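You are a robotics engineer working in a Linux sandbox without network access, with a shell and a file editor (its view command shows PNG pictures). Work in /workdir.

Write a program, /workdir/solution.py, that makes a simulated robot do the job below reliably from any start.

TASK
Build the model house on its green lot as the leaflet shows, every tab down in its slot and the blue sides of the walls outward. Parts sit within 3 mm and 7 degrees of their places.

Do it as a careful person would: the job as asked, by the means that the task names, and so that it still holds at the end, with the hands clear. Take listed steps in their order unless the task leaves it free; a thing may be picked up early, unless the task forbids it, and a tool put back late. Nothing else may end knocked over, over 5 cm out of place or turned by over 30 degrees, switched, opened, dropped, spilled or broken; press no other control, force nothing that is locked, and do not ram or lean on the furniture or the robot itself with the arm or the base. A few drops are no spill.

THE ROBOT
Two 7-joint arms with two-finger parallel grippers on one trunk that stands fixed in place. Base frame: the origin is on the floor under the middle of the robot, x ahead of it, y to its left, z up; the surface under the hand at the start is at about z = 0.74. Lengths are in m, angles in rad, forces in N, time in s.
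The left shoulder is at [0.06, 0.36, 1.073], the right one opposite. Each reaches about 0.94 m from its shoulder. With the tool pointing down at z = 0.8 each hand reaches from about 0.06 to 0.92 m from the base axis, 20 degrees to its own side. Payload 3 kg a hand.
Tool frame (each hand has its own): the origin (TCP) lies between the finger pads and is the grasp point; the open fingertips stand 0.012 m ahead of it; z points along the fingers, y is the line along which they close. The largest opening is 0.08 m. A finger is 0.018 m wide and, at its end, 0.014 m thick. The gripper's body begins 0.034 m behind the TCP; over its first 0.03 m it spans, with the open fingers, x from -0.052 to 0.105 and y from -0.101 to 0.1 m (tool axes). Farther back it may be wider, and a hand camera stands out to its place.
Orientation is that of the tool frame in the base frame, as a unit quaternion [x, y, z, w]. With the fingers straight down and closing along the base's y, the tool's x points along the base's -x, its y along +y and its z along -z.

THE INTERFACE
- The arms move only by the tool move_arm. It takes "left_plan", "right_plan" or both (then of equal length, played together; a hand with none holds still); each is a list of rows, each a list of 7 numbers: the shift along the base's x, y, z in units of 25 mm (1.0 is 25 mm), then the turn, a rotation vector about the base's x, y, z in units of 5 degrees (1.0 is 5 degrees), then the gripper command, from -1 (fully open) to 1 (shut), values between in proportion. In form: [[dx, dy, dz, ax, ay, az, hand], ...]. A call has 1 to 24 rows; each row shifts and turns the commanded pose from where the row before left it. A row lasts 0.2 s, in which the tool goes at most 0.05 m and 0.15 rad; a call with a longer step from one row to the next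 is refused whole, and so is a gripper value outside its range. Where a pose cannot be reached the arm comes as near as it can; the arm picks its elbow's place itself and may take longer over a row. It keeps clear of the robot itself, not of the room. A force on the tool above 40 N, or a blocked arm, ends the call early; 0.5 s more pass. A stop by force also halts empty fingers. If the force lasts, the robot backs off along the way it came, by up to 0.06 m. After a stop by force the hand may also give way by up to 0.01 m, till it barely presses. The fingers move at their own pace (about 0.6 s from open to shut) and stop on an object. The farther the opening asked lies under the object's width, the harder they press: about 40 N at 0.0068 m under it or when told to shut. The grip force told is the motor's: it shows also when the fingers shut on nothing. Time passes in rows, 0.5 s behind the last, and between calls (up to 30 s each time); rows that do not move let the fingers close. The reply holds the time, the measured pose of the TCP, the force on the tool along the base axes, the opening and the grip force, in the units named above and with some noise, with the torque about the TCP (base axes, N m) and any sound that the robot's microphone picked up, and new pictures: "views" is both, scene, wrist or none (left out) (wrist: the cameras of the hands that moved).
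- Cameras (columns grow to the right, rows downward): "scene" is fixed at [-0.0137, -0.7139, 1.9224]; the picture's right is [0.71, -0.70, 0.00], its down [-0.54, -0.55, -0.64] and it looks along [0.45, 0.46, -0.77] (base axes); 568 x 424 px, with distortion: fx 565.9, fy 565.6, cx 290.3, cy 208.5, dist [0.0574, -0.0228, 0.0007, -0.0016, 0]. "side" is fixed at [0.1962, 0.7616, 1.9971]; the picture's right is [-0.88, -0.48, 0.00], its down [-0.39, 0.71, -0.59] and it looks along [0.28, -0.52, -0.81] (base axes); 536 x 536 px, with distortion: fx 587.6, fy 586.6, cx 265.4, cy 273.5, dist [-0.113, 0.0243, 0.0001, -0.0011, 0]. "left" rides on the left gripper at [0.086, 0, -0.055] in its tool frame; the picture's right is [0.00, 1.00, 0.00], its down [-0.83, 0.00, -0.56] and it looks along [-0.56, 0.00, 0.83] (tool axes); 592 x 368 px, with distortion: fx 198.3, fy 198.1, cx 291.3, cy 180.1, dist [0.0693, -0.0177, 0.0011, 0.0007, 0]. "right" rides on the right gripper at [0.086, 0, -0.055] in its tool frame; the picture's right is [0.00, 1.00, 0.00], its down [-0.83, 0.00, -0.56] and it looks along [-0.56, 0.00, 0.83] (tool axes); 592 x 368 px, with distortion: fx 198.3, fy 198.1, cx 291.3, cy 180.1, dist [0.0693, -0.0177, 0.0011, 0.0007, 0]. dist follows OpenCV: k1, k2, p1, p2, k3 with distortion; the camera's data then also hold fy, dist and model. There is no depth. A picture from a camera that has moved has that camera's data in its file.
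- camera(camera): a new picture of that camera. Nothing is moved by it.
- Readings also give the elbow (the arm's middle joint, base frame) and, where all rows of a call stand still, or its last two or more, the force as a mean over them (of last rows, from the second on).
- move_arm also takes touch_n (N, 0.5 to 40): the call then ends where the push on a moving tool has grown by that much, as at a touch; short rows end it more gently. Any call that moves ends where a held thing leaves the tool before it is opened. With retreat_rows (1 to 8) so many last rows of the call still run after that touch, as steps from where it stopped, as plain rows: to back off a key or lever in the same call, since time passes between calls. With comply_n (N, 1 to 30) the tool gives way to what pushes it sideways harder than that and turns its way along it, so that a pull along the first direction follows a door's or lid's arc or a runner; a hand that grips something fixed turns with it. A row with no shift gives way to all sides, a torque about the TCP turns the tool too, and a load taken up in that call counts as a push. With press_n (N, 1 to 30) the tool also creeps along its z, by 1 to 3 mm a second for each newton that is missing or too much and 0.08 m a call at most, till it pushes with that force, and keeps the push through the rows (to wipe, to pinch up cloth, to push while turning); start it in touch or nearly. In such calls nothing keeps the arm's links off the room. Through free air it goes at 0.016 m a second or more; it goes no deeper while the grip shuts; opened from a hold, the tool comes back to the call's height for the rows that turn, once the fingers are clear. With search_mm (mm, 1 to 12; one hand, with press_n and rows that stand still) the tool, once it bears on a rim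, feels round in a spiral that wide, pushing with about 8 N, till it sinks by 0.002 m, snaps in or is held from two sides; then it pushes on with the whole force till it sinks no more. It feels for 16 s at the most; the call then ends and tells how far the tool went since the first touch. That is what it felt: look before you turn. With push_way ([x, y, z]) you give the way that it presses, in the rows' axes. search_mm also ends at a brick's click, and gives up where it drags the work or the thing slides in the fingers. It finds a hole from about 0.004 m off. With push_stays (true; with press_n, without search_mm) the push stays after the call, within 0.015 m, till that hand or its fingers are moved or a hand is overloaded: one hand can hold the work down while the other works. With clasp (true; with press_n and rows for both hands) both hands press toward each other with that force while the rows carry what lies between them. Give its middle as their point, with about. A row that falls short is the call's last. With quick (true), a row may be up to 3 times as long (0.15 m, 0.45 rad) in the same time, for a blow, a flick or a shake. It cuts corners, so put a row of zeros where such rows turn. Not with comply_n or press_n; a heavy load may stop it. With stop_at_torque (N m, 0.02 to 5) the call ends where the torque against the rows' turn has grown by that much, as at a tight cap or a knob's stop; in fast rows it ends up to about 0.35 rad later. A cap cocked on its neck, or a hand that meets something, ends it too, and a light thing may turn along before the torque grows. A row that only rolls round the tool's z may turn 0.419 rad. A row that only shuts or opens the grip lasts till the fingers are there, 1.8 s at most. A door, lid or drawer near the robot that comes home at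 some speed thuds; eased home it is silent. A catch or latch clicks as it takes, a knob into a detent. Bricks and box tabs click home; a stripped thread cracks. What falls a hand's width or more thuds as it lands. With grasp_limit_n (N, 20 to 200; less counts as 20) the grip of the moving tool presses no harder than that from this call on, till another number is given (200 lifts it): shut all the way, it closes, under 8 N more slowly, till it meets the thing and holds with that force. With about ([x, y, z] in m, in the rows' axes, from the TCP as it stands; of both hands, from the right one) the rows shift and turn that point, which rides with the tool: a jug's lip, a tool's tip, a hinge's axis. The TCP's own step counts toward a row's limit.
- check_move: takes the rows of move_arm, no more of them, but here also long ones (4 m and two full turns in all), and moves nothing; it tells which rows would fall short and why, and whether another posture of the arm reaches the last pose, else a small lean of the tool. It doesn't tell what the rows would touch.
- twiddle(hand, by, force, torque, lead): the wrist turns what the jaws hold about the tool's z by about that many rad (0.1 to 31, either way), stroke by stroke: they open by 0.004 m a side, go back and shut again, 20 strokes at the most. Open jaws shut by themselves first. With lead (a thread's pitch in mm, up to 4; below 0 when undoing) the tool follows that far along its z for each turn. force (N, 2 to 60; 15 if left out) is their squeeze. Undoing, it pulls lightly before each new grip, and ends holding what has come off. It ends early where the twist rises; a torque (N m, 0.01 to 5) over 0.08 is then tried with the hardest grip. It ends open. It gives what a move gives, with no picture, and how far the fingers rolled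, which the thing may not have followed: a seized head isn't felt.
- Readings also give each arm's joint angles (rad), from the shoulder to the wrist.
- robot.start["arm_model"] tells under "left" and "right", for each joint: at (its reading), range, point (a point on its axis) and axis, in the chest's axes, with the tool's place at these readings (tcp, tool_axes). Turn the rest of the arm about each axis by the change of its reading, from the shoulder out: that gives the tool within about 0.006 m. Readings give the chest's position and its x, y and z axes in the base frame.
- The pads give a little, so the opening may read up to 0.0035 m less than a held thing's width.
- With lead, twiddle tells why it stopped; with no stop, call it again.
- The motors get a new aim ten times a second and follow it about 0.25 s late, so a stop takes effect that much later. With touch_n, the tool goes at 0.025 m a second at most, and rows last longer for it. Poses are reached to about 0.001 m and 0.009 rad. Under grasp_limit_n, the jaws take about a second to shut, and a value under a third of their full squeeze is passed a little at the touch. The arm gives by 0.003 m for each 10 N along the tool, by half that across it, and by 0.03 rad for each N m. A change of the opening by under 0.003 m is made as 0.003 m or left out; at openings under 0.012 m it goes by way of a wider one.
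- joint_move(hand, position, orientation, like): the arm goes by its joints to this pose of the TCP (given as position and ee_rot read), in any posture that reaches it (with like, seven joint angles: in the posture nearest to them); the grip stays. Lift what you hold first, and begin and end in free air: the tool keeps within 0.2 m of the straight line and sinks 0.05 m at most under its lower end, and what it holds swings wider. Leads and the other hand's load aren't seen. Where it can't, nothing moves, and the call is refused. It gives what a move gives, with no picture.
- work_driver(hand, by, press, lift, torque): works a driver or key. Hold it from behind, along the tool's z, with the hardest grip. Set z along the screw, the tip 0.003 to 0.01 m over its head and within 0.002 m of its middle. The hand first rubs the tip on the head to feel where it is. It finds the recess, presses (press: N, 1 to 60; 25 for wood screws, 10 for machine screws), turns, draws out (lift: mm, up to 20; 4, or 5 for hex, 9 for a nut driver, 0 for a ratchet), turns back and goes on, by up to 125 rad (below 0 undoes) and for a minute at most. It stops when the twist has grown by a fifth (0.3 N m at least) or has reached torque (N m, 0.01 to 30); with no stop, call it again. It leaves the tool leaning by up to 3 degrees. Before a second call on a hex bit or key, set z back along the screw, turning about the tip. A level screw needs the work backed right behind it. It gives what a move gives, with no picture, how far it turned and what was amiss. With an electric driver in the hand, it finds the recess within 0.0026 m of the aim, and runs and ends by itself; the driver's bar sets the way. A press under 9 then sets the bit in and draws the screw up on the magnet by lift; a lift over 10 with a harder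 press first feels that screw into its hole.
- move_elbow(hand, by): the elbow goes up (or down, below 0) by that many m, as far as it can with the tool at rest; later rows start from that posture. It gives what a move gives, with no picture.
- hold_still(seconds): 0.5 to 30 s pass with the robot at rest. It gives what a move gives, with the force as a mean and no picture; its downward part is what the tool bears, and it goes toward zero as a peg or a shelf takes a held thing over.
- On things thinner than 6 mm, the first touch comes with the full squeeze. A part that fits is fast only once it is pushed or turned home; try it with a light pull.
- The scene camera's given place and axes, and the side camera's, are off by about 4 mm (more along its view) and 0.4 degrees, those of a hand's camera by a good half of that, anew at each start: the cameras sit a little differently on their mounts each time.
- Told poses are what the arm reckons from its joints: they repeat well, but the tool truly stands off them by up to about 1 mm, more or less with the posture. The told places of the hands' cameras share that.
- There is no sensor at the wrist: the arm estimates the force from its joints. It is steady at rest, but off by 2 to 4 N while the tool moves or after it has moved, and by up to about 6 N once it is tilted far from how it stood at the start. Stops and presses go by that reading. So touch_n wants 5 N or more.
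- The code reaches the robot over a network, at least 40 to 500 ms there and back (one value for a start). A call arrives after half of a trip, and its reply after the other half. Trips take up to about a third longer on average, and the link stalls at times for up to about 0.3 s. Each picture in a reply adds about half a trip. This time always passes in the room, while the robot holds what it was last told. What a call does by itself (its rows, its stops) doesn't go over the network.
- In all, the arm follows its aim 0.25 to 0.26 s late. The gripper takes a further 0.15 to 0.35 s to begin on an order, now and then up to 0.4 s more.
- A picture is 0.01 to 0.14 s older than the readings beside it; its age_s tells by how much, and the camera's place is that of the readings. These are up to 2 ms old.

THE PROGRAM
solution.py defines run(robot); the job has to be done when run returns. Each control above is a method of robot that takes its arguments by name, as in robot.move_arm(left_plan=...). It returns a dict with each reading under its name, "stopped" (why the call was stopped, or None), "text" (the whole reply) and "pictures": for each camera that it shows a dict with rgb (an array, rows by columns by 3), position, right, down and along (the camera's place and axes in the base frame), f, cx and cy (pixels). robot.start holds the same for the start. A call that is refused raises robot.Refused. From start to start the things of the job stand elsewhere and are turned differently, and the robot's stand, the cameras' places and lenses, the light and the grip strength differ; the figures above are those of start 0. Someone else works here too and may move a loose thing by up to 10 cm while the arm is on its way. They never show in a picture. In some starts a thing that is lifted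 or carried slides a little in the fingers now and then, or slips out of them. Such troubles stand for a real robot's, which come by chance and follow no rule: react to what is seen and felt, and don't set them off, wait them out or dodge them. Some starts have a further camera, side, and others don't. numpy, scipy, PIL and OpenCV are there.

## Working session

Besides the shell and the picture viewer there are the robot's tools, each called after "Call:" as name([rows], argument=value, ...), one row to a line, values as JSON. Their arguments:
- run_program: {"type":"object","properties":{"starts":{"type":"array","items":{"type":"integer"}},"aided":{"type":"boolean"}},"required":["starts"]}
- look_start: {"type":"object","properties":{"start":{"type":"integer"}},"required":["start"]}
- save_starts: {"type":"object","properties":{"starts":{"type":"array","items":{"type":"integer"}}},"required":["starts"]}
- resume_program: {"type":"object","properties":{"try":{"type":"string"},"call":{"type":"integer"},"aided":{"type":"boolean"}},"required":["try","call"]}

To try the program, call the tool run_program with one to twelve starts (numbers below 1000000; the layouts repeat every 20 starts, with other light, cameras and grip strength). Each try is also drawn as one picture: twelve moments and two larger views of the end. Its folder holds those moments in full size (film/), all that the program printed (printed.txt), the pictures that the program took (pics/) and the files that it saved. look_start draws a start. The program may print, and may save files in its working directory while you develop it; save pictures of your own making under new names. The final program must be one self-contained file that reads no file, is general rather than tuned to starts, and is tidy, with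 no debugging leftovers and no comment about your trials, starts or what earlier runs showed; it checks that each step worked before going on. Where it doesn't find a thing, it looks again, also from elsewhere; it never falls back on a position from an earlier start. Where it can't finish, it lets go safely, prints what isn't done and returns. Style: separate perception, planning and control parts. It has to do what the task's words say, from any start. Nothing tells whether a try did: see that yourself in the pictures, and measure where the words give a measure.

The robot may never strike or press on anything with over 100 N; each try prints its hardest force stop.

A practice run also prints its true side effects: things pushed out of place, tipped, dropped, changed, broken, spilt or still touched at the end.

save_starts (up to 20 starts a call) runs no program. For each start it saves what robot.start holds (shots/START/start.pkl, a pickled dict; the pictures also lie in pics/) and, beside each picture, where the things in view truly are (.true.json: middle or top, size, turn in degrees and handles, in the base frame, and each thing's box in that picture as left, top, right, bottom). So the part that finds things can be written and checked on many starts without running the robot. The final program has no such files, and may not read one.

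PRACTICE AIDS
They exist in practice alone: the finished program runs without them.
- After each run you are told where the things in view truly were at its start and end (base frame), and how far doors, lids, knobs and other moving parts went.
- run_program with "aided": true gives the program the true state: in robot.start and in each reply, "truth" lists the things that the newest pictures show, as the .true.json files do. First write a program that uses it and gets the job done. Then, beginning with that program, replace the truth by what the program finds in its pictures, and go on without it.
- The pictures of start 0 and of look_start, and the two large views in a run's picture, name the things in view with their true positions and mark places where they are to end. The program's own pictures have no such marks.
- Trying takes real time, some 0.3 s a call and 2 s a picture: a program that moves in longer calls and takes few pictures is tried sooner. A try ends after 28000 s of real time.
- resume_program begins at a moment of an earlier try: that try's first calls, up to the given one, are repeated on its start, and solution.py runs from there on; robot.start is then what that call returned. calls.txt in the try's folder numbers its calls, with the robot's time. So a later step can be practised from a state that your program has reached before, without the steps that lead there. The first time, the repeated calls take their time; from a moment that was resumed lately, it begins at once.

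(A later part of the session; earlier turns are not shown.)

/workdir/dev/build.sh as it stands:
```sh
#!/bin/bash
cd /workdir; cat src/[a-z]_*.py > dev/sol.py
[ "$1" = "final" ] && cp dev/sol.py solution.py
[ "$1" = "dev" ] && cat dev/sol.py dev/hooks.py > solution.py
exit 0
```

Call:
run_program(starts=[220,221,222,223,224,225,226,227,228,229])

```text
start 220: the program ran to its end; ended at 1150 s after 511 calls; force stops 0; side effects: none; picture: runs/031_start220/film.png
truly, at the start (base frame, m): model lot middle [0.566, 0.073, 0.751], turned 12.0 degrees; notched hall wall middle [0.737, 0.303, 0.778], turned 21.0 degrees; cross wall middle [0.724, 0.335, 0.778], turned 21.0 degrees; cross wall middle [0.712, 0.366, 0.778], turned 21.0 degrees; window wall middle [0.7, 0.398, 0.779], turned 21.0 degrees; door wall middle [0.687, 0.43, 0.779], turned 21.0 degrees; gable wall middle [0.675, 0.461, 0.793], turned 21.0 degrees; gable wall middle [0.663, 0.493, 0.793], turned 21.0 degrees; picket fence middle [0.65, 0.525, 0.764], turned 21.0 degrees; model chimney middle [0.565, -0.16, 0.804], turned -90.0 degrees; model porch middle [0.75, -0.354, 0.766], turned 148.0 degrees; model cypress middle [0.515, -0.456, 0.753], turned -166.0 degrees; model cypress middle [0.651, -0.486, 0.753], turned 153.0 degrees; model cherry tree middle [0.412, -0.135, 0.774], turned -26.0 degrees; model yard sign middle [0.711, -0.412, 0.768], turned 180.0 degrees; model roof middle [0.731, -0.217, 0.764], turned 6.0 degrees
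truly, at the end (base frame, m): model lot middle [0.566, 0.073, 0.751], turned 12.0 degrees; notched hall wall middle [0.55, 0.101, 0.783], turned 12.0 degrees; cross wall middle [0.519, 0.094, 0.783], turned -78.0 degrees; cross wall middle [0.581, 0.107, 0.783], turned -79.0 degrees; window wall middle [0.539, 0.151, 0.785], turned -168.0 degrees; door wall middle [0.56, 0.05, 0.785], turned 12.0 degrees; gable wall middle [0.464, 0.083, 0.798], turned -79.0 degrees; gable wall middle [0.635, 0.118, 0.798], turned 101.0 degrees; picket fence middle [0.613, -0.009, 0.769], turned -168.0 degrees; model chimney middle [0.648, 0.121, 0.809], turned -168.0 degrees; model porch middle [0.529, 0.027, 0.78], turned -168.0 degrees; model cypress middle [0.436, 0.069, 0.801], turned 112.0 degrees; model cypress middle [0.426, 0.116, 0.801], turned 127.0 degrees; model cherry tree middle [0.695, 0.039, 0.787], turned 38.0 degrees; model yard sign middle [0.472, -0.02, 0.781], turned 11.0 degrees; model roof middle [0.55, 0.101, 0.836], turned 11.0 degrees
setback: the roof is not seen where it was
the house is built

start 221: the program ran to its end; ended at 1013 s after 486 calls; force stops 0; side effects: none; picture: runs/031_start221/film.png
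truly, at the start (base frame, m): model lot middle [0.676, 0.004, 0.751], turned -81.0 degrees; notched hall wall middle [0.612, 0.215, 0.778], turned -6.0 degrees; cross wall middle [0.615, 0.249, 0.778], turned -6.0 degrees; cross wall middle [0.619, 0.283, 0.778], turned -6.0 degrees; window wall middle [0.622, 0.316, 0.779], turned -6.0 degrees; door wall middle [0.626, 0.35, 0.779], turned -6.0 degrees; gable wall middle [0.629, 0.384, 0.793], turned -6.0 degrees; gable wall middle [0.633, 0.418, 0.793], turned -6.0 degrees; picket fence middle [0.636, 0.452, 0.764], turned -6.0 degrees; model chimney middle [0.588, -0.212, 0.804], turned -94.0 degrees; model porch middle [0.792, -0.51, 0.766], turned -103.0 degrees; model cypress middle [0.468, -0.096, 0.753], turned -25.0 degrees; model cypress middle [0.654, -0.282, 0.753], turned 121.0 degrees; model cherry tree middle [0.471, -0.261, 0.774], turned -151.0 degrees; model yard sign middle [0.49, -0.453, 0.768], turned -26.0 degrees; model roof middle [0.765, -0.298, 0.764], turned -106.0 degrees
truly, at the end (base frame, m): model lot middle [0.676, 0.004, 0.751], turned -81.0 degrees; notched hall wall middle [0.704, 0.019, 0.783], turned -81.0 degrees; cross wall middle [0.699, 0.05, 0.783], turned 9.0 degrees; cross wall middle [0.71, -0.013, 0.783], turned -171.0 degrees; window wall middle [0.756, 0.027, 0.785], turned 99.0 degrees; door wall middle [0.653, 0.01, 0.785], turned -80.0 degrees; gable wall middle [0.69, 0.105, 0.798], turned -170.0 degrees; gable wall middle [0.718, -0.067, 0.798], turned 9.0 degrees; picket fence middle [0.592, -0.04, 0.769], turned -81.0 degrees; model chimney middle [0.72, -0.081, 0.809], turned -81.0 degrees; model porch middle [0.631, 0.043, 0.78], turned -81.0 degrees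; model cypress middle [0.677, 0.134, 0.801], turned 7.0 degrees; model cypress middle [0.724, 0.141, 0.801], turned 162.0 degrees; model cherry tree middle [0.637, -0.124, 0.787], turned -153.0 degrees; model yard sign middle [0.587, 0.102, 0.781], turned -81.0 degrees; model roof middle [0.704, 0.019, 0.836], turned -81.0 degrees
the house is built

start 222: the program ran to its end; ended at 1512 s after 620 calls; force stops 0; side effects: none; picture: runs/031_start222/film.png
truly, at the start (base frame, m): model lot middle [0.674, 0.11, 0.751], turned 162.0 degrees; notched hall wall middle [0.687, 0.354, 0.778], turned -8.0 degrees; cross wall middle [0.692, 0.387, 0.778], turned -8.0 degrees; cross wall middle [0.697, 0.421, 0.778], turned -8.0 degrees; window wall middle [0.701, 0.455, 0.779], turned -8.0 degrees; door wall middle [0.706, 0.488, 0.779], turned -8.0 degrees; gable wall middle [0.711, 0.522, 0.793], turned -8.0 degrees; gable wall middle [0.716, 0.556, 0.793], turned -8.0 degrees; picket fence middle [0.72, 0.589, 0.764], turned -8.0 degrees; model chimney middle [0.615, -0.11, 0.804], turned -90.0 degrees; model porch middle [0.538, -0.411, 0.766], turned 90.0 degrees; model cypress middle [0.693, -0.156, 0.756], turned -93.0 degrees; model cypress middle [0.545, -0.308, 0.754], turned -112.0 degrees; model cherry tree middle [0.517, -0.18, 0.774], turned 148.0 degrees; model yard sign middle [0.725, -0.385, 0.768], turned 56.0 degrees; model roof middle [0.775, -0.215, 0.764], turned -86.0 degrees
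truly, at the end (base frame, m): model lot middle [0.674, 0.11, 0.751], turned 162.0 degrees; notched hall wall middle [0.675, 0.079, 0.783], turned -18.0 degrees; cross wall middle [0.705, 0.069, 0.783], turned -108.0 degrees; cross wall middle [0.644, 0.089, 0.783], turned -108.0 degrees; window wall middle [0.659, 0.029, 0.785], turned -18.0 degrees; door wall middle [0.691, 0.128, 0.785], turned 162.0 degrees; gable wall middle [0.757, 0.052, 0.798], turned 72.0 degrees; gable wall middle [0.592, 0.106, 0.798], turned -108.0 degrees; picket fence middle [0.673, 0.205, 0.769], turned -18.0 degrees; model chimney middle [0.579, 0.11, 0.809], turned -18.0 degrees; model porch middle [0.729, 0.133, 0.78], turned 162.0 degrees; model cypress middle [0.775, 0.005, 0.801], turned -107.0 degrees; model cypress middle [0.79, 0.05, 0.801], turned 60.0 degrees; model cherry tree middle [0.578, 0.204, 0.787], turned 135.0 degrees; model yard sign middle [0.802, 0.145, 0.781], turned 162.0 degrees; model roof middle [0.675, 0.079, 0.836], turned 162.0 degrees
setback: the porch has to be taken anew
setback: the cherry tree slipped out of the fingers
setback: the sign has to be taken anew
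the house is built

start 223: the program ran to its end; ended at 1229 s after 592 calls; force stops 0; side effects: none; picture: runs/031_start223/film.png
truly, at the start (base frame, m): model lot middle [0.558, 0.047, 0.751], turned 152.0 degrees; notched hall wall middle [0.72, 0.277, 0.778], turned 18.0 degrees; cross wall middle [0.709, 0.309, 0.778], turned 18.0 degrees; cross wall middle [0.699, 0.341, 0.778], turned 18.0 degrees; window wall middle [0.688, 0.373, 0.779], turned 18.0 degrees; door wall middle [0.677, 0.406, 0.779], turned 18.0 degrees; gable wall middle [0.667, 0.438, 0.793], turned 18.0 degrees; gable wall middle [0.656, 0.47, 0.793], turned 18.0 degrees; picket fence middle [0.646, 0.503, 0.764], turned 18.0 degrees; model chimney middle [0.665, -0.16, 0.804], turned -90.0 degrees; model porch middle [0.79, -0.086, 0.766], turned -15.0 degrees; model cypress middle [0.605, -0.343, 0.753], turned 28.0 degrees; model cypress middle [0.585, -0.278, 0.753], turned -100.0 degrees; model cherry tree middle [0.549, -0.165, 0.774], turned 122.0 degrees; model yard sign middle [0.789, -0.14, 0.768], turned 111.0 degrees; model roof middle [0.837, -0.311, 0.764], turned 88.0 degrees
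truly, at the end (base frame, m): model lot middle [0.558, 0.047, 0.751], turned 152.0 degrees; notched hall wall middle [0.553, 0.015, 0.783], turned -28.0 degrees; cross wall middle [0.581, 0.0, 0.783], turned -118.0 degrees; cross wall middle [0.525, 0.031, 0.783], turned -118.0 degrees; window wall middle [0.528, -0.03, 0.785], turned -28.0 degrees; door wall middle [0.578, 0.061, 0.785], turned 152.0 degrees; gable wall middle [0.629, -0.026, 0.798], turned 62.0 degrees; gable wall middle [0.476, 0.057, 0.798], turned -118.0 degrees; picket fence middle [0.574, 0.14, 0.769], turned -28.0 degrees; model chimney middle [0.464, 0.063, 0.809], turned 151.0 degrees; model porch middle [0.616, 0.059, 0.78], turned -29.0 degrees; model cypress middle [0.637, -0.076, 0.801], turned -97.0 degrees; model cypress middle [0.661, -0.034, 0.801], turned 84.0 degrees; model cherry tree middle [0.481, 0.156, 0.787], turned 135.0 degrees; model yard sign middle [0.69, 0.057, 0.781], turned 152.0 degrees; model roof middle [0.553, 0.015, 0.836], turned 152.0 degrees
setback: the fence is not seen to be seated
setback: there was no room to take the fence
setback: there was no room to take the fence
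the house is built

start 224: the program ran to its end; ended at 1248 s after 508 calls; force stops 0; side effects: house cypress1 on the floor; picture: runs/031_start224/film.png
truly, at the start (base frame, m): model lot middle [0.622, 0.037, 0.751], turned -176.0 degrees; notched hall wall middle [0.547, 0.268, 0.778], turned 8.0 degrees; cross wall middle [0.542, 0.301, 0.778], turned 8.0 degrees; cross wall middle [0.538, 0.335, 0.778], turned 8.0 degrees; window wall middle [0.533, 0.369, 0.779], turned 8.0 degrees; door wall middle [0.528, 0.402, 0.779], turned 8.0 degrees; gable wall middle [0.523, 0.436, 0.793], turned 8.0 degrees; gable wall middle [0.518, 0.47, 0.793], turned 8.0 degrees; picket fence middle [0.514, 0.503, 0.764], turned 8.0 degrees; model chimney middle [0.574, -0.145, 0.804], turned -89.0 degrees; model porch middle [0.757, -0.114, 0.766], turned 163.0 degrees; model cypress middle [0.617, -0.508, 0.753], turned 136.0 degrees; model cypress middle [0.479, -0.253, 0.753], turned 75.0 degrees; model cherry tree middle [0.396, -0.487, 0.774], turned 61.0 degrees; model yard sign middle [0.402, -0.372, 0.768], turned 39.0 degrees; model roof middle [0.778, -0.3, 0.764], turned 76.0 degrees
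truly, at the end (base frame, m): model lot middle [0.622, 0.037, 0.751], turned -176.0 degrees; notched hall wall middle [0.635, 0.008, 0.783], turned 4.0 degrees; cross wall middle [0.666, 0.01, 0.783], turned -86.0 degrees; cross wall middle [0.603, 0.006, 0.783], turned -86.0 degrees; window wall middle [0.638, -0.044, 0.785], turned 4.0 degrees; door wall middle [0.631, 0.06, 0.785], turned -176.0 degrees; gable wall middle [0.721, 0.014, 0.798], turned 94.0 degrees; gable wall middle [0.548, 0.002, 0.798], turned -86.0 degrees; picket fence middle [0.514, 0.503, 0.764], turned 8.0 degrees; model chimney middle [0.534, 0.001, 0.809], turned -176.0 degrees; model porch middle [0.665, 0.078, 0.78], turned -176.0 degrees; model cypress middle [0.593, -0.706, 0.013], turned -40.0 degrees; model cypress middle [0.479, -0.253, 0.753], turned 75.0 degrees; model cherry tree middle [0.499, 0.089, 0.787], turned -171.0 degrees; model yard sign middle [0.402, -0.372, 0.768], turned 39.0 degrees; model roof middle [0.634, 0.008, 0.836], turned -176.0 degrees
setback: the gable slipped out of the fingers
setback: the cypress slipped out of the fingers
stopped: the cypress is not to be found
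not done: cypress, cypress, sign, fence

start 225: the program ran to its end; ended at 1245 s after 569 calls; force stops 0; side effects: none; picture: runs/031_start225/film.png
truly, at the start (base frame, m): model lot middle [0.683, 0.022, 0.751], turned 169.0 degrees; notched hall wall middle [0.771, 0.275, 0.778], turned 3.0 degrees; cross wall middle [0.769, 0.309, 0.778], turned 3.0 degrees; cross wall middle [0.767, 0.343, 0.778], turned 3.0 degrees; window wall middle [0.765, 0.377, 0.779], turned 3.0 degrees; door wall middle [0.764, 0.411, 0.779], turned 3.0 degrees; gable wall middle [0.762, 0.445, 0.793], turned 3.0 degrees; gable wall middle [0.76, 0.479, 0.793], turned 3.0 degrees; picket fence middle [0.758, 0.512, 0.764], turned 3.0 degrees; model chimney middle [0.639, -0.156, 0.804], turned -86.0 degrees; model porch middle [0.572, -0.348, 0.766], turned -27.0 degrees; model cypress middle [0.586, -0.431, 0.754], turned -70.0 degrees; model cypress middle [0.598, -0.284, 0.753], turned -12.0 degrees; model cherry tree middle [0.825, -0.455, 0.774], turned 72.0 degrees; model yard sign middle [0.662, -0.5, 0.768], turned 58.0 degrees; model roof middle [0.852, -0.28, 0.764], turned -161.0 degrees
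truly, at the end (base frame, m): model lot middle [0.683, 0.022, 0.751], turned 169.0 degrees; notched hall wall middle [0.687, -0.01, 0.783], turned -11.0 degrees; cross wall middle [0.718, -0.016, 0.783], turned -101.0 degrees; cross wall middle [0.656, -0.003, 0.783], turned -101.0 degrees; window wall middle [0.677, -0.061, 0.785], turned -11.0 degrees; door wall middle [0.697, 0.041, 0.785], turned 169.0 degrees; gable wall middle [0.773, -0.027, 0.798], turned 79.0 degrees; gable wall middle [0.602, 0.007, 0.798], turned -101.0 degrees; picket fence middle [0.671, 0.116, 0.769], turned -11.0 degrees; model chimney middle [0.589, 0.01, 0.809], turned 169.0 degrees; model porch middle [0.735, 0.05, 0.78], turned -12.0 degrees; model cypress middle [0.804, -0.025, 0.801], turned 91.0 degrees; model cypress middle [0.795, -0.072, 0.801], turned 5.0 degrees; model cherry tree middle [0.577, 0.104, 0.787], turned 170.0 degrees; model yard sign middle [0.806, 0.071, 0.781], turned 169.0 degrees; model roof middle [0.687, -0.01, 0.836], turned 169.0 degrees
setback: the right hand did not get where it was sent
setback: the sign has to be taken anew
setback: the fence is not seen to be seated
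the house is built

start 226: the program ran to its end; ended at 1134 s after 522 calls; force stops 0; side effects: none; picture: runs/031_start226/film.png
truly, at the start (base frame, m): model lot middle [0.69, -0.1, 0.751], turned -90.0 degrees; notched hall wall middle [0.641, 0.108, 0.778], turned -11.0 degrees; cross wall middle [0.648, 0.141, 0.778], turned -11.0 degrees; cross wall middle [0.654, 0.175, 0.778], turned -11.0 degrees; window wall middle [0.661, 0.208, 0.779], turned -11.0 degrees; door wall middle [0.667, 0.241, 0.779], turned -11.0 degrees; gable wall middle [0.674, 0.275, 0.793], turned -11.0 degrees; gable wall middle [0.68, 0.308, 0.793], turned -11.0 degrees; picket fence middle [0.687, 0.341, 0.764], turned -11.0 degrees; model chimney middle [0.615, -0.31, 0.804], turned -90.0 degrees; model porch middle [0.49, -0.487, 0.766], turned 144.0 degrees; model cypress middle [0.849, -0.196, 0.753], turned 63.0 degrees; model cypress middle [0.549, -0.323, 0.753], turned 0.0 degrees; model cherry tree middle [0.514, -0.607, 0.774], turned -94.0 degrees; model yard sign middle [0.654, -0.45, 0.768], turned 90.0 degrees; model roof middle [0.78, -0.432, 0.764], turned -110.0 degrees
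truly, at the end (base frame, m): model lot middle [0.69, -0.1, 0.751], turned -90.0 degrees; notched hall wall middle [0.72, -0.09, 0.783], turned -90.0 degrees; cross wall middle [0.72, -0.058, 0.783], turned -180.0 degrees; cross wall middle [0.72, -0.122, 0.783], turned 0.0 degrees; window wall middle [0.772, -0.09, 0.785], turned 90.0 degrees; door wall middle [0.668, -0.09, 0.785], turned -90.0 degrees; gable wall middle [0.72, -0.003, 0.798], turned -180.0 degrees; gable wall middle [0.72, -0.177, 0.798], turned 0.0 degrees; picket fence middle [0.6, -0.13, 0.769], turned -90.0 degrees; model chimney middle [0.72, -0.191, 0.809], turned -90.0 degrees; model porch middle [0.652, -0.055, 0.78], turned 90.0 degrees; model cypress middle [0.712, 0.028, 0.801], turned 25.0 degrees; model cypress middle [0.76, 0.028, 0.801], turned -117.0 degrees; model cherry tree middle [0.63, -0.22, 0.787], turned -75.0 degrees; model yard sign middle [0.618, 0.011, 0.781], turned -90.0 degrees; model roof middle [0.72, -0.091, 0.836], turned -90.0 degrees
setback: the cross wall slipped out of the fingers
the house is built

start 227: the program ran to its end; ended at 1267 s after 519 calls; force stops 0; side effects: none; picture: runs/031_start227/film.png
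truly, at the start (base frame, m): model lot middle [0.624, 0.121, 0.751], turned -177.0 degrees; notched hall wall middle [0.605, 0.316, 0.778], turned -18.0 degrees; cross wall middle [0.616, 0.349, 0.778], turned -18.0 degrees; cross wall middle [0.626, 0.381, 0.778], turned -18.0 degrees; window wall middle [0.637, 0.413, 0.779], turned -18.0 degrees; door wall middle [0.647, 0.446, 0.779], turned -18.0 degrees; gable wall middle [0.658, 0.478, 0.793], turned -18.0 degrees; gable wall middle [0.668, 0.51, 0.793], turned -18.0 degrees; picket fence middle [0.679, 0.543, 0.764], turned -18.0 degrees; model chimney middle [0.615, -0.11, 0.804], turned -90.0 degrees; model porch middle [0.585, -0.047, 0.766], turned 82.0 degrees; model cypress middle [0.736, -0.376, 0.753], turned -127.0 degrees; model cypress middle [0.676, -0.061, 0.753], turned 157.0 degrees; model cherry tree middle [0.649, -0.493, 0.774], turned 55.0 degrees; model yard sign middle [0.515, -0.203, 0.768], turned -157.0 degrees; model roof middle [0.757, -0.215, 0.764], turned -112.0 degrees
truly, at the end (base frame, m): model lot middle [0.624, 0.121, 0.751], turned -177.0 degrees; notched hall wall middle [0.636, 0.092, 0.783], turned 3.0 degrees; cross wall middle [0.667, 0.094, 0.783], turned -87.0 degrees; cross wall middle [0.604, 0.091, 0.783], turned -87.0 degrees; window wall middle [0.638, 0.04, 0.785], turned 3.0 degrees; door wall middle [0.633, 0.144, 0.785], turned -177.0 degrees; gable wall middle [0.723, 0.096, 0.798], turned 93.0 degrees; gable wall middle [0.549, 0.088, 0.798], turned -87.0 degrees; picket fence middle [0.59, 0.21, 0.769], turned 3.0 degrees; model chimney middle [0.535, 0.087, 0.809], turned 3.0 degrees; model porch middle [0.667, 0.161, 0.78], turned 2.0 degrees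; model cypress middle [0.753, 0.105, 0.801], turned -2.0 degrees; model cypress middle [0.756, 0.058, 0.801], turned 104.0 degrees; model cherry tree middle [0.502, 0.176, 0.787], turned 50.0 degrees; model yard sign middle [0.732, 0.199, 0.781], turned -177.0 degrees; model roof middle [0.636, 0.092, 0.836], turned -177.0 degrees
setback: the roof is not seen where it was
setback: the fence is not seen to be seated
the house is built

start 228: the program ran to its end; ended at 1738 s after 502 calls; force stops 0; side effects: none; picture: runs/031_start228/film.png
truly, at the start (base frame, m): model lot middle [0.692, -0.043, 0.751], turned -93.0 degrees; notched hall wall middle [0.691, 0.176, 0.778], turned 8.0 degrees; cross wall middle [0.686, 0.21, 0.778], turned 8.0 degrees; cross wall middle [0.681, 0.243, 0.778], turned 8.0 degrees; window wall middle [0.676, 0.277, 0.779], turned 8.0 degrees; door wall middle [0.671, 0.311, 0.779], turned 8.0 degrees; gable wall middle [0.666, 0.344, 0.793], turned 8.0 degrees; gable wall middle [0.661, 0.378, 0.793], turned 8.0 degrees; picket fence middle [0.656, 0.411, 0.764], turned 8.0 degrees; model chimney middle [0.686, -0.243, 0.804], turned -90.0 degrees; model porch middle [0.558, -0.27, 0.766], turned -105.0 degrees; model cypress middle [0.911, -0.27, 0.754], turned 106.0 degrees; model cypress middle [0.541, -0.096, 0.753], turned -128.0 degrees; model cherry tree middle [0.539, -0.506, 0.774], turned 174.0 degrees; model yard sign middle [0.528, -0.364, 0.768], turned 83.0 degrees; model roof middle [0.818, -0.344, 0.764], turned -85.0 degrees
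truly, at the end (base frame, m): model lot middle [0.692, -0.043, 0.751], turned -93.0 degrees; notched hall wall middle [0.722, -0.034, 0.783], turned -93.0 degrees; cross wall middle [0.724, -0.002, 0.783], turned 177.0 degrees; cross wall middle [0.721, -0.066, 0.783], turned 177.0 degrees; window wall middle [0.774, -0.036, 0.785], turned 87.0 degrees; door wall middle [0.67, -0.031, 0.785], turned -93.0 degrees; gable wall middle [0.726, 0.053, 0.798], turned 177.0 degrees; gable wall middle [0.719, -0.121, 0.798], turned -3.0 degrees; picket fence middle [0.656, 0.411, 0.764], turned 8.0 degrees; model chimney middle [0.718, -0.135, 0.809], turned -93.0 degrees; model porch middle [0.656, 0.004, 0.78], turned -93.0 degrees; model cypress middle [0.959, -0.366, 0.753], turned -26.0 degrees; model cypress middle [0.541, -0.096, 0.753], turned -128.0 degrees; model cherry tree middle [0.627, -0.16, 0.787], turned -118.0 degrees; model yard sign middle [0.528, -0.364, 0.768], turned 83.0 degrees; model roof middle [0.722, -0.034, 0.836], turned -92.0 degrees
setback: the window wall or the lot has shifted
setback: the cypress slipped out of the fingers
setback: there was no room to take the cypress
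setback: there was no room to take the cypress
setback: there was no room to take the cypress
setback: there was no room to take the cypress
setback: there was no room to take the cypress
setback: there was no room to take the cypress
setback: there was no room to take the cypress
setback: there was no room to take the cypress
setback: there was no room to take the cypress
setback: there was no room to take the cypress
setback: there was no room to take the cypress
setback: there was no room to take the cypress
setback: there was no room to take the cypress
setback: there was no room to take the cypress
setback: there was no room to take the cypress
setback: there was no room to take the cypress
setback: there was no room to take the cypress
setback: there was no room to take the cypress
setback: there was no room to take the cypress
setback: there was no room to take the cypress
setback: there was no room to take the cypress
setback: there was no room to take the cypress
setback: there was no room to take the cypress
setback: there was no room to take the cypress
stopped: there was no room to take the cypress
not done: cypress, cypress, sign, fence

start 229: the program ran to its end; ended at 1243 s after 543 calls; force stops 0; side effects: none; picture: runs/031_start229/film.png
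truly, at the start (base frame, m): model lot middle [0.656, -0.013, 0.751], turned 176.0 degrees; notched hall wall middle [0.826, 0.194, 0.778], turned 11.0 degrees; cross wall middle [0.819, 0.227, 0.778], turned 11.0 degrees; cross wall middle [0.813, 0.26, 0.778], turned 11.0 degrees; window wall middle [0.806, 0.294, 0.779], turned 11.0 degrees; door wall middle [0.8, 0.327, 0.779], turned 11.0 degrees; gable wall middle [0.793, 0.361, 0.793], turned 11.0 degrees; gable wall middle [0.787, 0.394, 0.793], turned 11.0 degrees; picket fence middle [0.781, 0.427, 0.764], turned 11.0 degrees; model chimney middle [0.675, -0.28, 0.804], turned -91.0 degrees; model porch middle [0.785, -0.288, 0.766], turned -46.0 degrees; model cypress middle [0.666, -0.593, 0.753], turned -129.0 degrees; model cypress middle [0.632, -0.232, 0.753], turned -27.0 degrees; model cherry tree middle [0.76, -0.218, 0.774], turned 17.0 degrees; model yard sign middle [0.514, -0.527, 0.768], turned -83.0 degrees; model roof middle [0.863, -0.42, 0.764], turned 169.0 degrees
truly, at the end (base frame, m): model lot middle [0.656, -0.013, 0.751], turned 176.0 degrees; notched hall wall middle [0.664, -0.043, 0.783], turned 176.0 degrees; cross wall middle [0.696, -0.045, 0.783], turned -94.0 degrees; cross wall middle [0.632, -0.041, 0.783], turned -94.0 degrees; window wall middle [0.661, -0.095, 0.785], turned -4.0 degrees; door wall middle [0.667, 0.009, 0.785], turned 177.0 degrees; gable wall middle [0.751, -0.049, 0.798], turned 86.0 degrees; gable wall middle [0.577, -0.038, 0.798], turned -94.0 degrees; picket fence middle [0.632, 0.079, 0.769], turned -4.0 degrees; model chimney middle [0.564, -0.037, 0.809], turned 177.0 degrees; model porch middle [0.703, 0.023, 0.78], turned -4.0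 degrees; model cypress middle [0.783, -0.043, 0.801], turned -158.0 degrees; model cypress middle [0.78, -0.09, 0.801], turned 15.0 degrees; model cherry tree middle [0.54, 0.055, 0.787], turned 111.0 degrees; model yard sign middle [0.771, 0.052, 0.781], turned 176.0 degrees; model roof middle [0.664, -0.043, 0.836], turned 176.0 degrees
setback: the cypress slipped out of the fingers
the house is built
```

```bash
cd /workdir; cat dev/resurvey.py; cat dev/calls.py; ls runs/031_start224/film runs/031_start228/film; ls runs/031_start224/pics | grep png | tail -70 | tr '\n' ' '; tail -90 runs/031_start224/calls.txt | tr '\n' ';'
```

```text
"""resurvey.py PLACED [count]: a solution.py that surveys afresh with that many parts taken as placed, then goes on"""
import sys,os
n=int(sys.argv[1]); count=int(sys.argv[2]) if len(sys.argv)>2 else 15
os.system('./build.sh dev')
import pickle,base64,zlib
first={k:v for k,v in pickle.load(open('/workdir/shots/0/start.pkl','rb')).items() if k not in('pictures','truth','text')}
open('/workdir/solution.py','a').write('''
import base64 as _b64, zlib as _z
_FIRST = _pickle.loads(_z.decompress(_b64.b64decode(%r)))
_init = Builder.__init__
def _resumed(b, robot):
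    now = robot.start; robot.start = dict(_FIRST, **{k: now[k] for k in ('chest position', 'chest axes')}); _init(b, robot); robot.start = now
    b.rig.call('hold_still', seconds=0.5)
def _build(b):
    W, S, N = b.world, b.scout, %d
    views = S.sweep_table(28, 0); W.table.find_edges(views); W.stand.pose = find_stand(views, W.table)
    W.lot.pose = flat_pose(*_LOT)
    for p in W.parts[:N]: p.pose = b.seat(p)
    W.find(W.lot, views, (W.lot.middle, 0.03)); W.calibrate(views)
    W.rack.pose = flat_pose(*_RACK)
    for p, k in zip(W.parts[:7] + W.parts[14:], range(8)):
        if W.parts.index(p) > N: p.pose = W.rack.pose @ RACK_SLOTS[k]
    S.find_all([W.rack, W.strip], views)
    S.find_all(sorted((p for p in W.parts[N:] if p.pose is None), key=lambda p: -p.kind.skin.area), views)
    W.calibrate(views + [v for h in b.rig.hands for v in S.look_round(W.lot, 0.22, [h])])
    for p in W.parts[:N]: p.pose = b.seat(p)
    b.placed = W.parts[:N]
    for part in W.parts[N:][:%d]:
        b.persist(b.install, part); b.placed.append(part)
Builder.__init__, Builder.build = _resumed, _build
_LOT, _RACK = %s
'''%(base64.b64encode(zlib.compress(pickle.dumps(first))).decode(),n,count,sys.argv[3]))
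"""calls.py RUN a b : one line per call"""
import pickle,sys,numpy as np
from scipy.spatial.transform import Rotation as R
np.set_printoptions(precision=2,suppress=True,linewidth=220)
f=open('/workdir/runs/%s/rec.pkl'%sys.argv[1],'rb'); a,b=map(int,sys.argv[2:4]); n=-1
while n<b:
    try: name,k,r=pickle.load(f)
    except EOFError: break
    n+=1
    if n<a: continue
    hs=[h for h in('left','right') if h+'_plan' in k or k.get('hand')==h]
    s=''
    for h in hs:
        p=np.array(k.get(h+'_plan',[[0]*7])); q=R.from_quat(r[h+'_ee_rot']).as_matrix()
        s+=' %s rows%d sum%s -> p%s z%s J%s el%s'%(h,len(p),(p[:,:3].sum(0)*25).round(),(np.array(r[h+'_position'])*1e3).round(),q[:,2],np.array(r[h+'_joint angles']),np.array(r[h+'_elbow']))
    print(n,name,round(r.get('t',0)),s,(r.get('stopped') or '')[:120], (r.get('text') or '')[:300] if len(sys.argv)>4 else '')
runs/031_start224/film:
00_0s.png
01_60s.png
02_100s.png
03_150s.png
04_220s.png
05_316s.png
06_391s.png
07_543s.png
08_752s.png
09_930s.png
10_1102s.png
11_1248s.png

runs/031_start228/film:
00_0s.png
01_72s.png
02_119s.png
03_178s.png
04_255s.png
05_357s.png
06_556s.png
07_772s.png
08_1063s.png
09_1276s.png
10_1524s.png
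11_1738s.png
370_left.png 373_left.png 375_left.png 380_right.png 382_right.png 385_right.png 394_right.png 395_left.png 398_right.png 399_left.png 404_right.png 405_left.png 408_right.png 409_left.png 413_right.png 415_right.png 419_right.png 428_right.png 429_left.png 433_right.png 434_left.png 437_right.png 439_left.png 445_right.png 447_right.png 450_right.png 461_right.png 463_right.png 466_right.png 469_right.png 471_right.png 474_left.png 475_right.png 477_left.png 478_right.png 480_left.png 481_right.png 483_left.png 484_right.png 489_left.png 492_right.png 495_left.png 499_right.png 501_right.png 505_left.png 506_right.png 509_left.png 510_right.png 512_left.png 513_right.png 515_left.png 516_right.png 521_right.png 523_right.png 528_left.png 532_right.png 534_right.png 537_left.png 538_right.png 540_left.png 541_right.png 543_left.png 544_right.png 546_left.png 547_right.png 551_right.png 554_right.png 556_right.png 559_right.png 561_right.png 419 1009.3 s move_arm;420 1009.6 s camera;421 1014.8 s move_arm;422 1017.5 s move_arm;423 1017.9 s camera;424 1018.5 s camera;425 1021.1 s move_arm;426 1021.5 s camera;427 1022.1 s camera;428 1024.8 s move_arm;429 1025.2 s camera;430 1025.8 s camera;431 1028.5 s move_arm;432 1028.8 s camera;433 1029.5 s camera;434 1044.5 s move_arm;435 1045.8 s move_elbow;436 1049.1 s move_arm;437 1049.5 s camera;438 1053.3 s move_arm;439 1057.0 s move_arm;440 1057.3 s camera;441 1063.0 s move_arm;442 1067.7 s move_arm;443 1068.0 s camera;444 1075.8 s move_arm;445 1080.8 s move_arm;446 1082.2 s move_elbow;447 1082.5 s camera;448 1085.4 s move_arm;449 1085.8 s camera;450 1094.4 s move_arm;451 1095.8 s move_elbow;452 1098.3 s move_arm;453 1098.7 s camera;454 1099.3 s camera;455 1102.0 s move_arm;456 1102.4 s camera;457 1103.0 s camera;458 1105.7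 s move_arm;459 1106.1 s camera;460 1106.9 s camera;461 1109.4 s move_arm;462 1109.8 s camera;463 1110.4 s camera;464 1123.9 s move_arm;465 1125.2 s move_elbow;466 1128.8 s move_arm;467 1130.8 s move_elbow;468 1131.2 s camera;469 1135.4 s move_arm;470 1135.8 s camera;471 1141.5 s move_arm;472 1143.0 s move_elbow;473 1148.7 s joint_move;474 1152.5 s move_arm;475 1152.8 s camera;476 1159.5 s move_arm;477 1164.4 s move_arm;478 1164.8 s camera;479 1167.6 s move_arm;480 1168.0 s camera;481 1176.4 s move_arm;482 1179.2 s move_arm;483 1179.6 s camera;484 1180.2 s camera;485 1182.9 s move_arm;486 1183.3 s camera;487 1183.9 s camera;488 1186.6 s move_arm;489 1187.0 s camera;490 1187.6 s camera;491 1190.1 s move_arm;492 1190.5 s camera;493 1191.2 s camera;494 1206.2 s move_arm;495 1207.6 s move_elbow;496 1210.9 s move_arm;497 1211.3 s camera;498 1215.1 s move_arm;499 1216.9 s move_elbow;500 1217.3 s camera;501 1225.0 s move_arm;502 1225.3 s camera;503 1232.4 s move_arm;504 1232.8 s camera;505 1236.9 s move_arm;506 1237.3 s camera;507 1246.9 s move_arm;508 1248.2 s move_arm;
```

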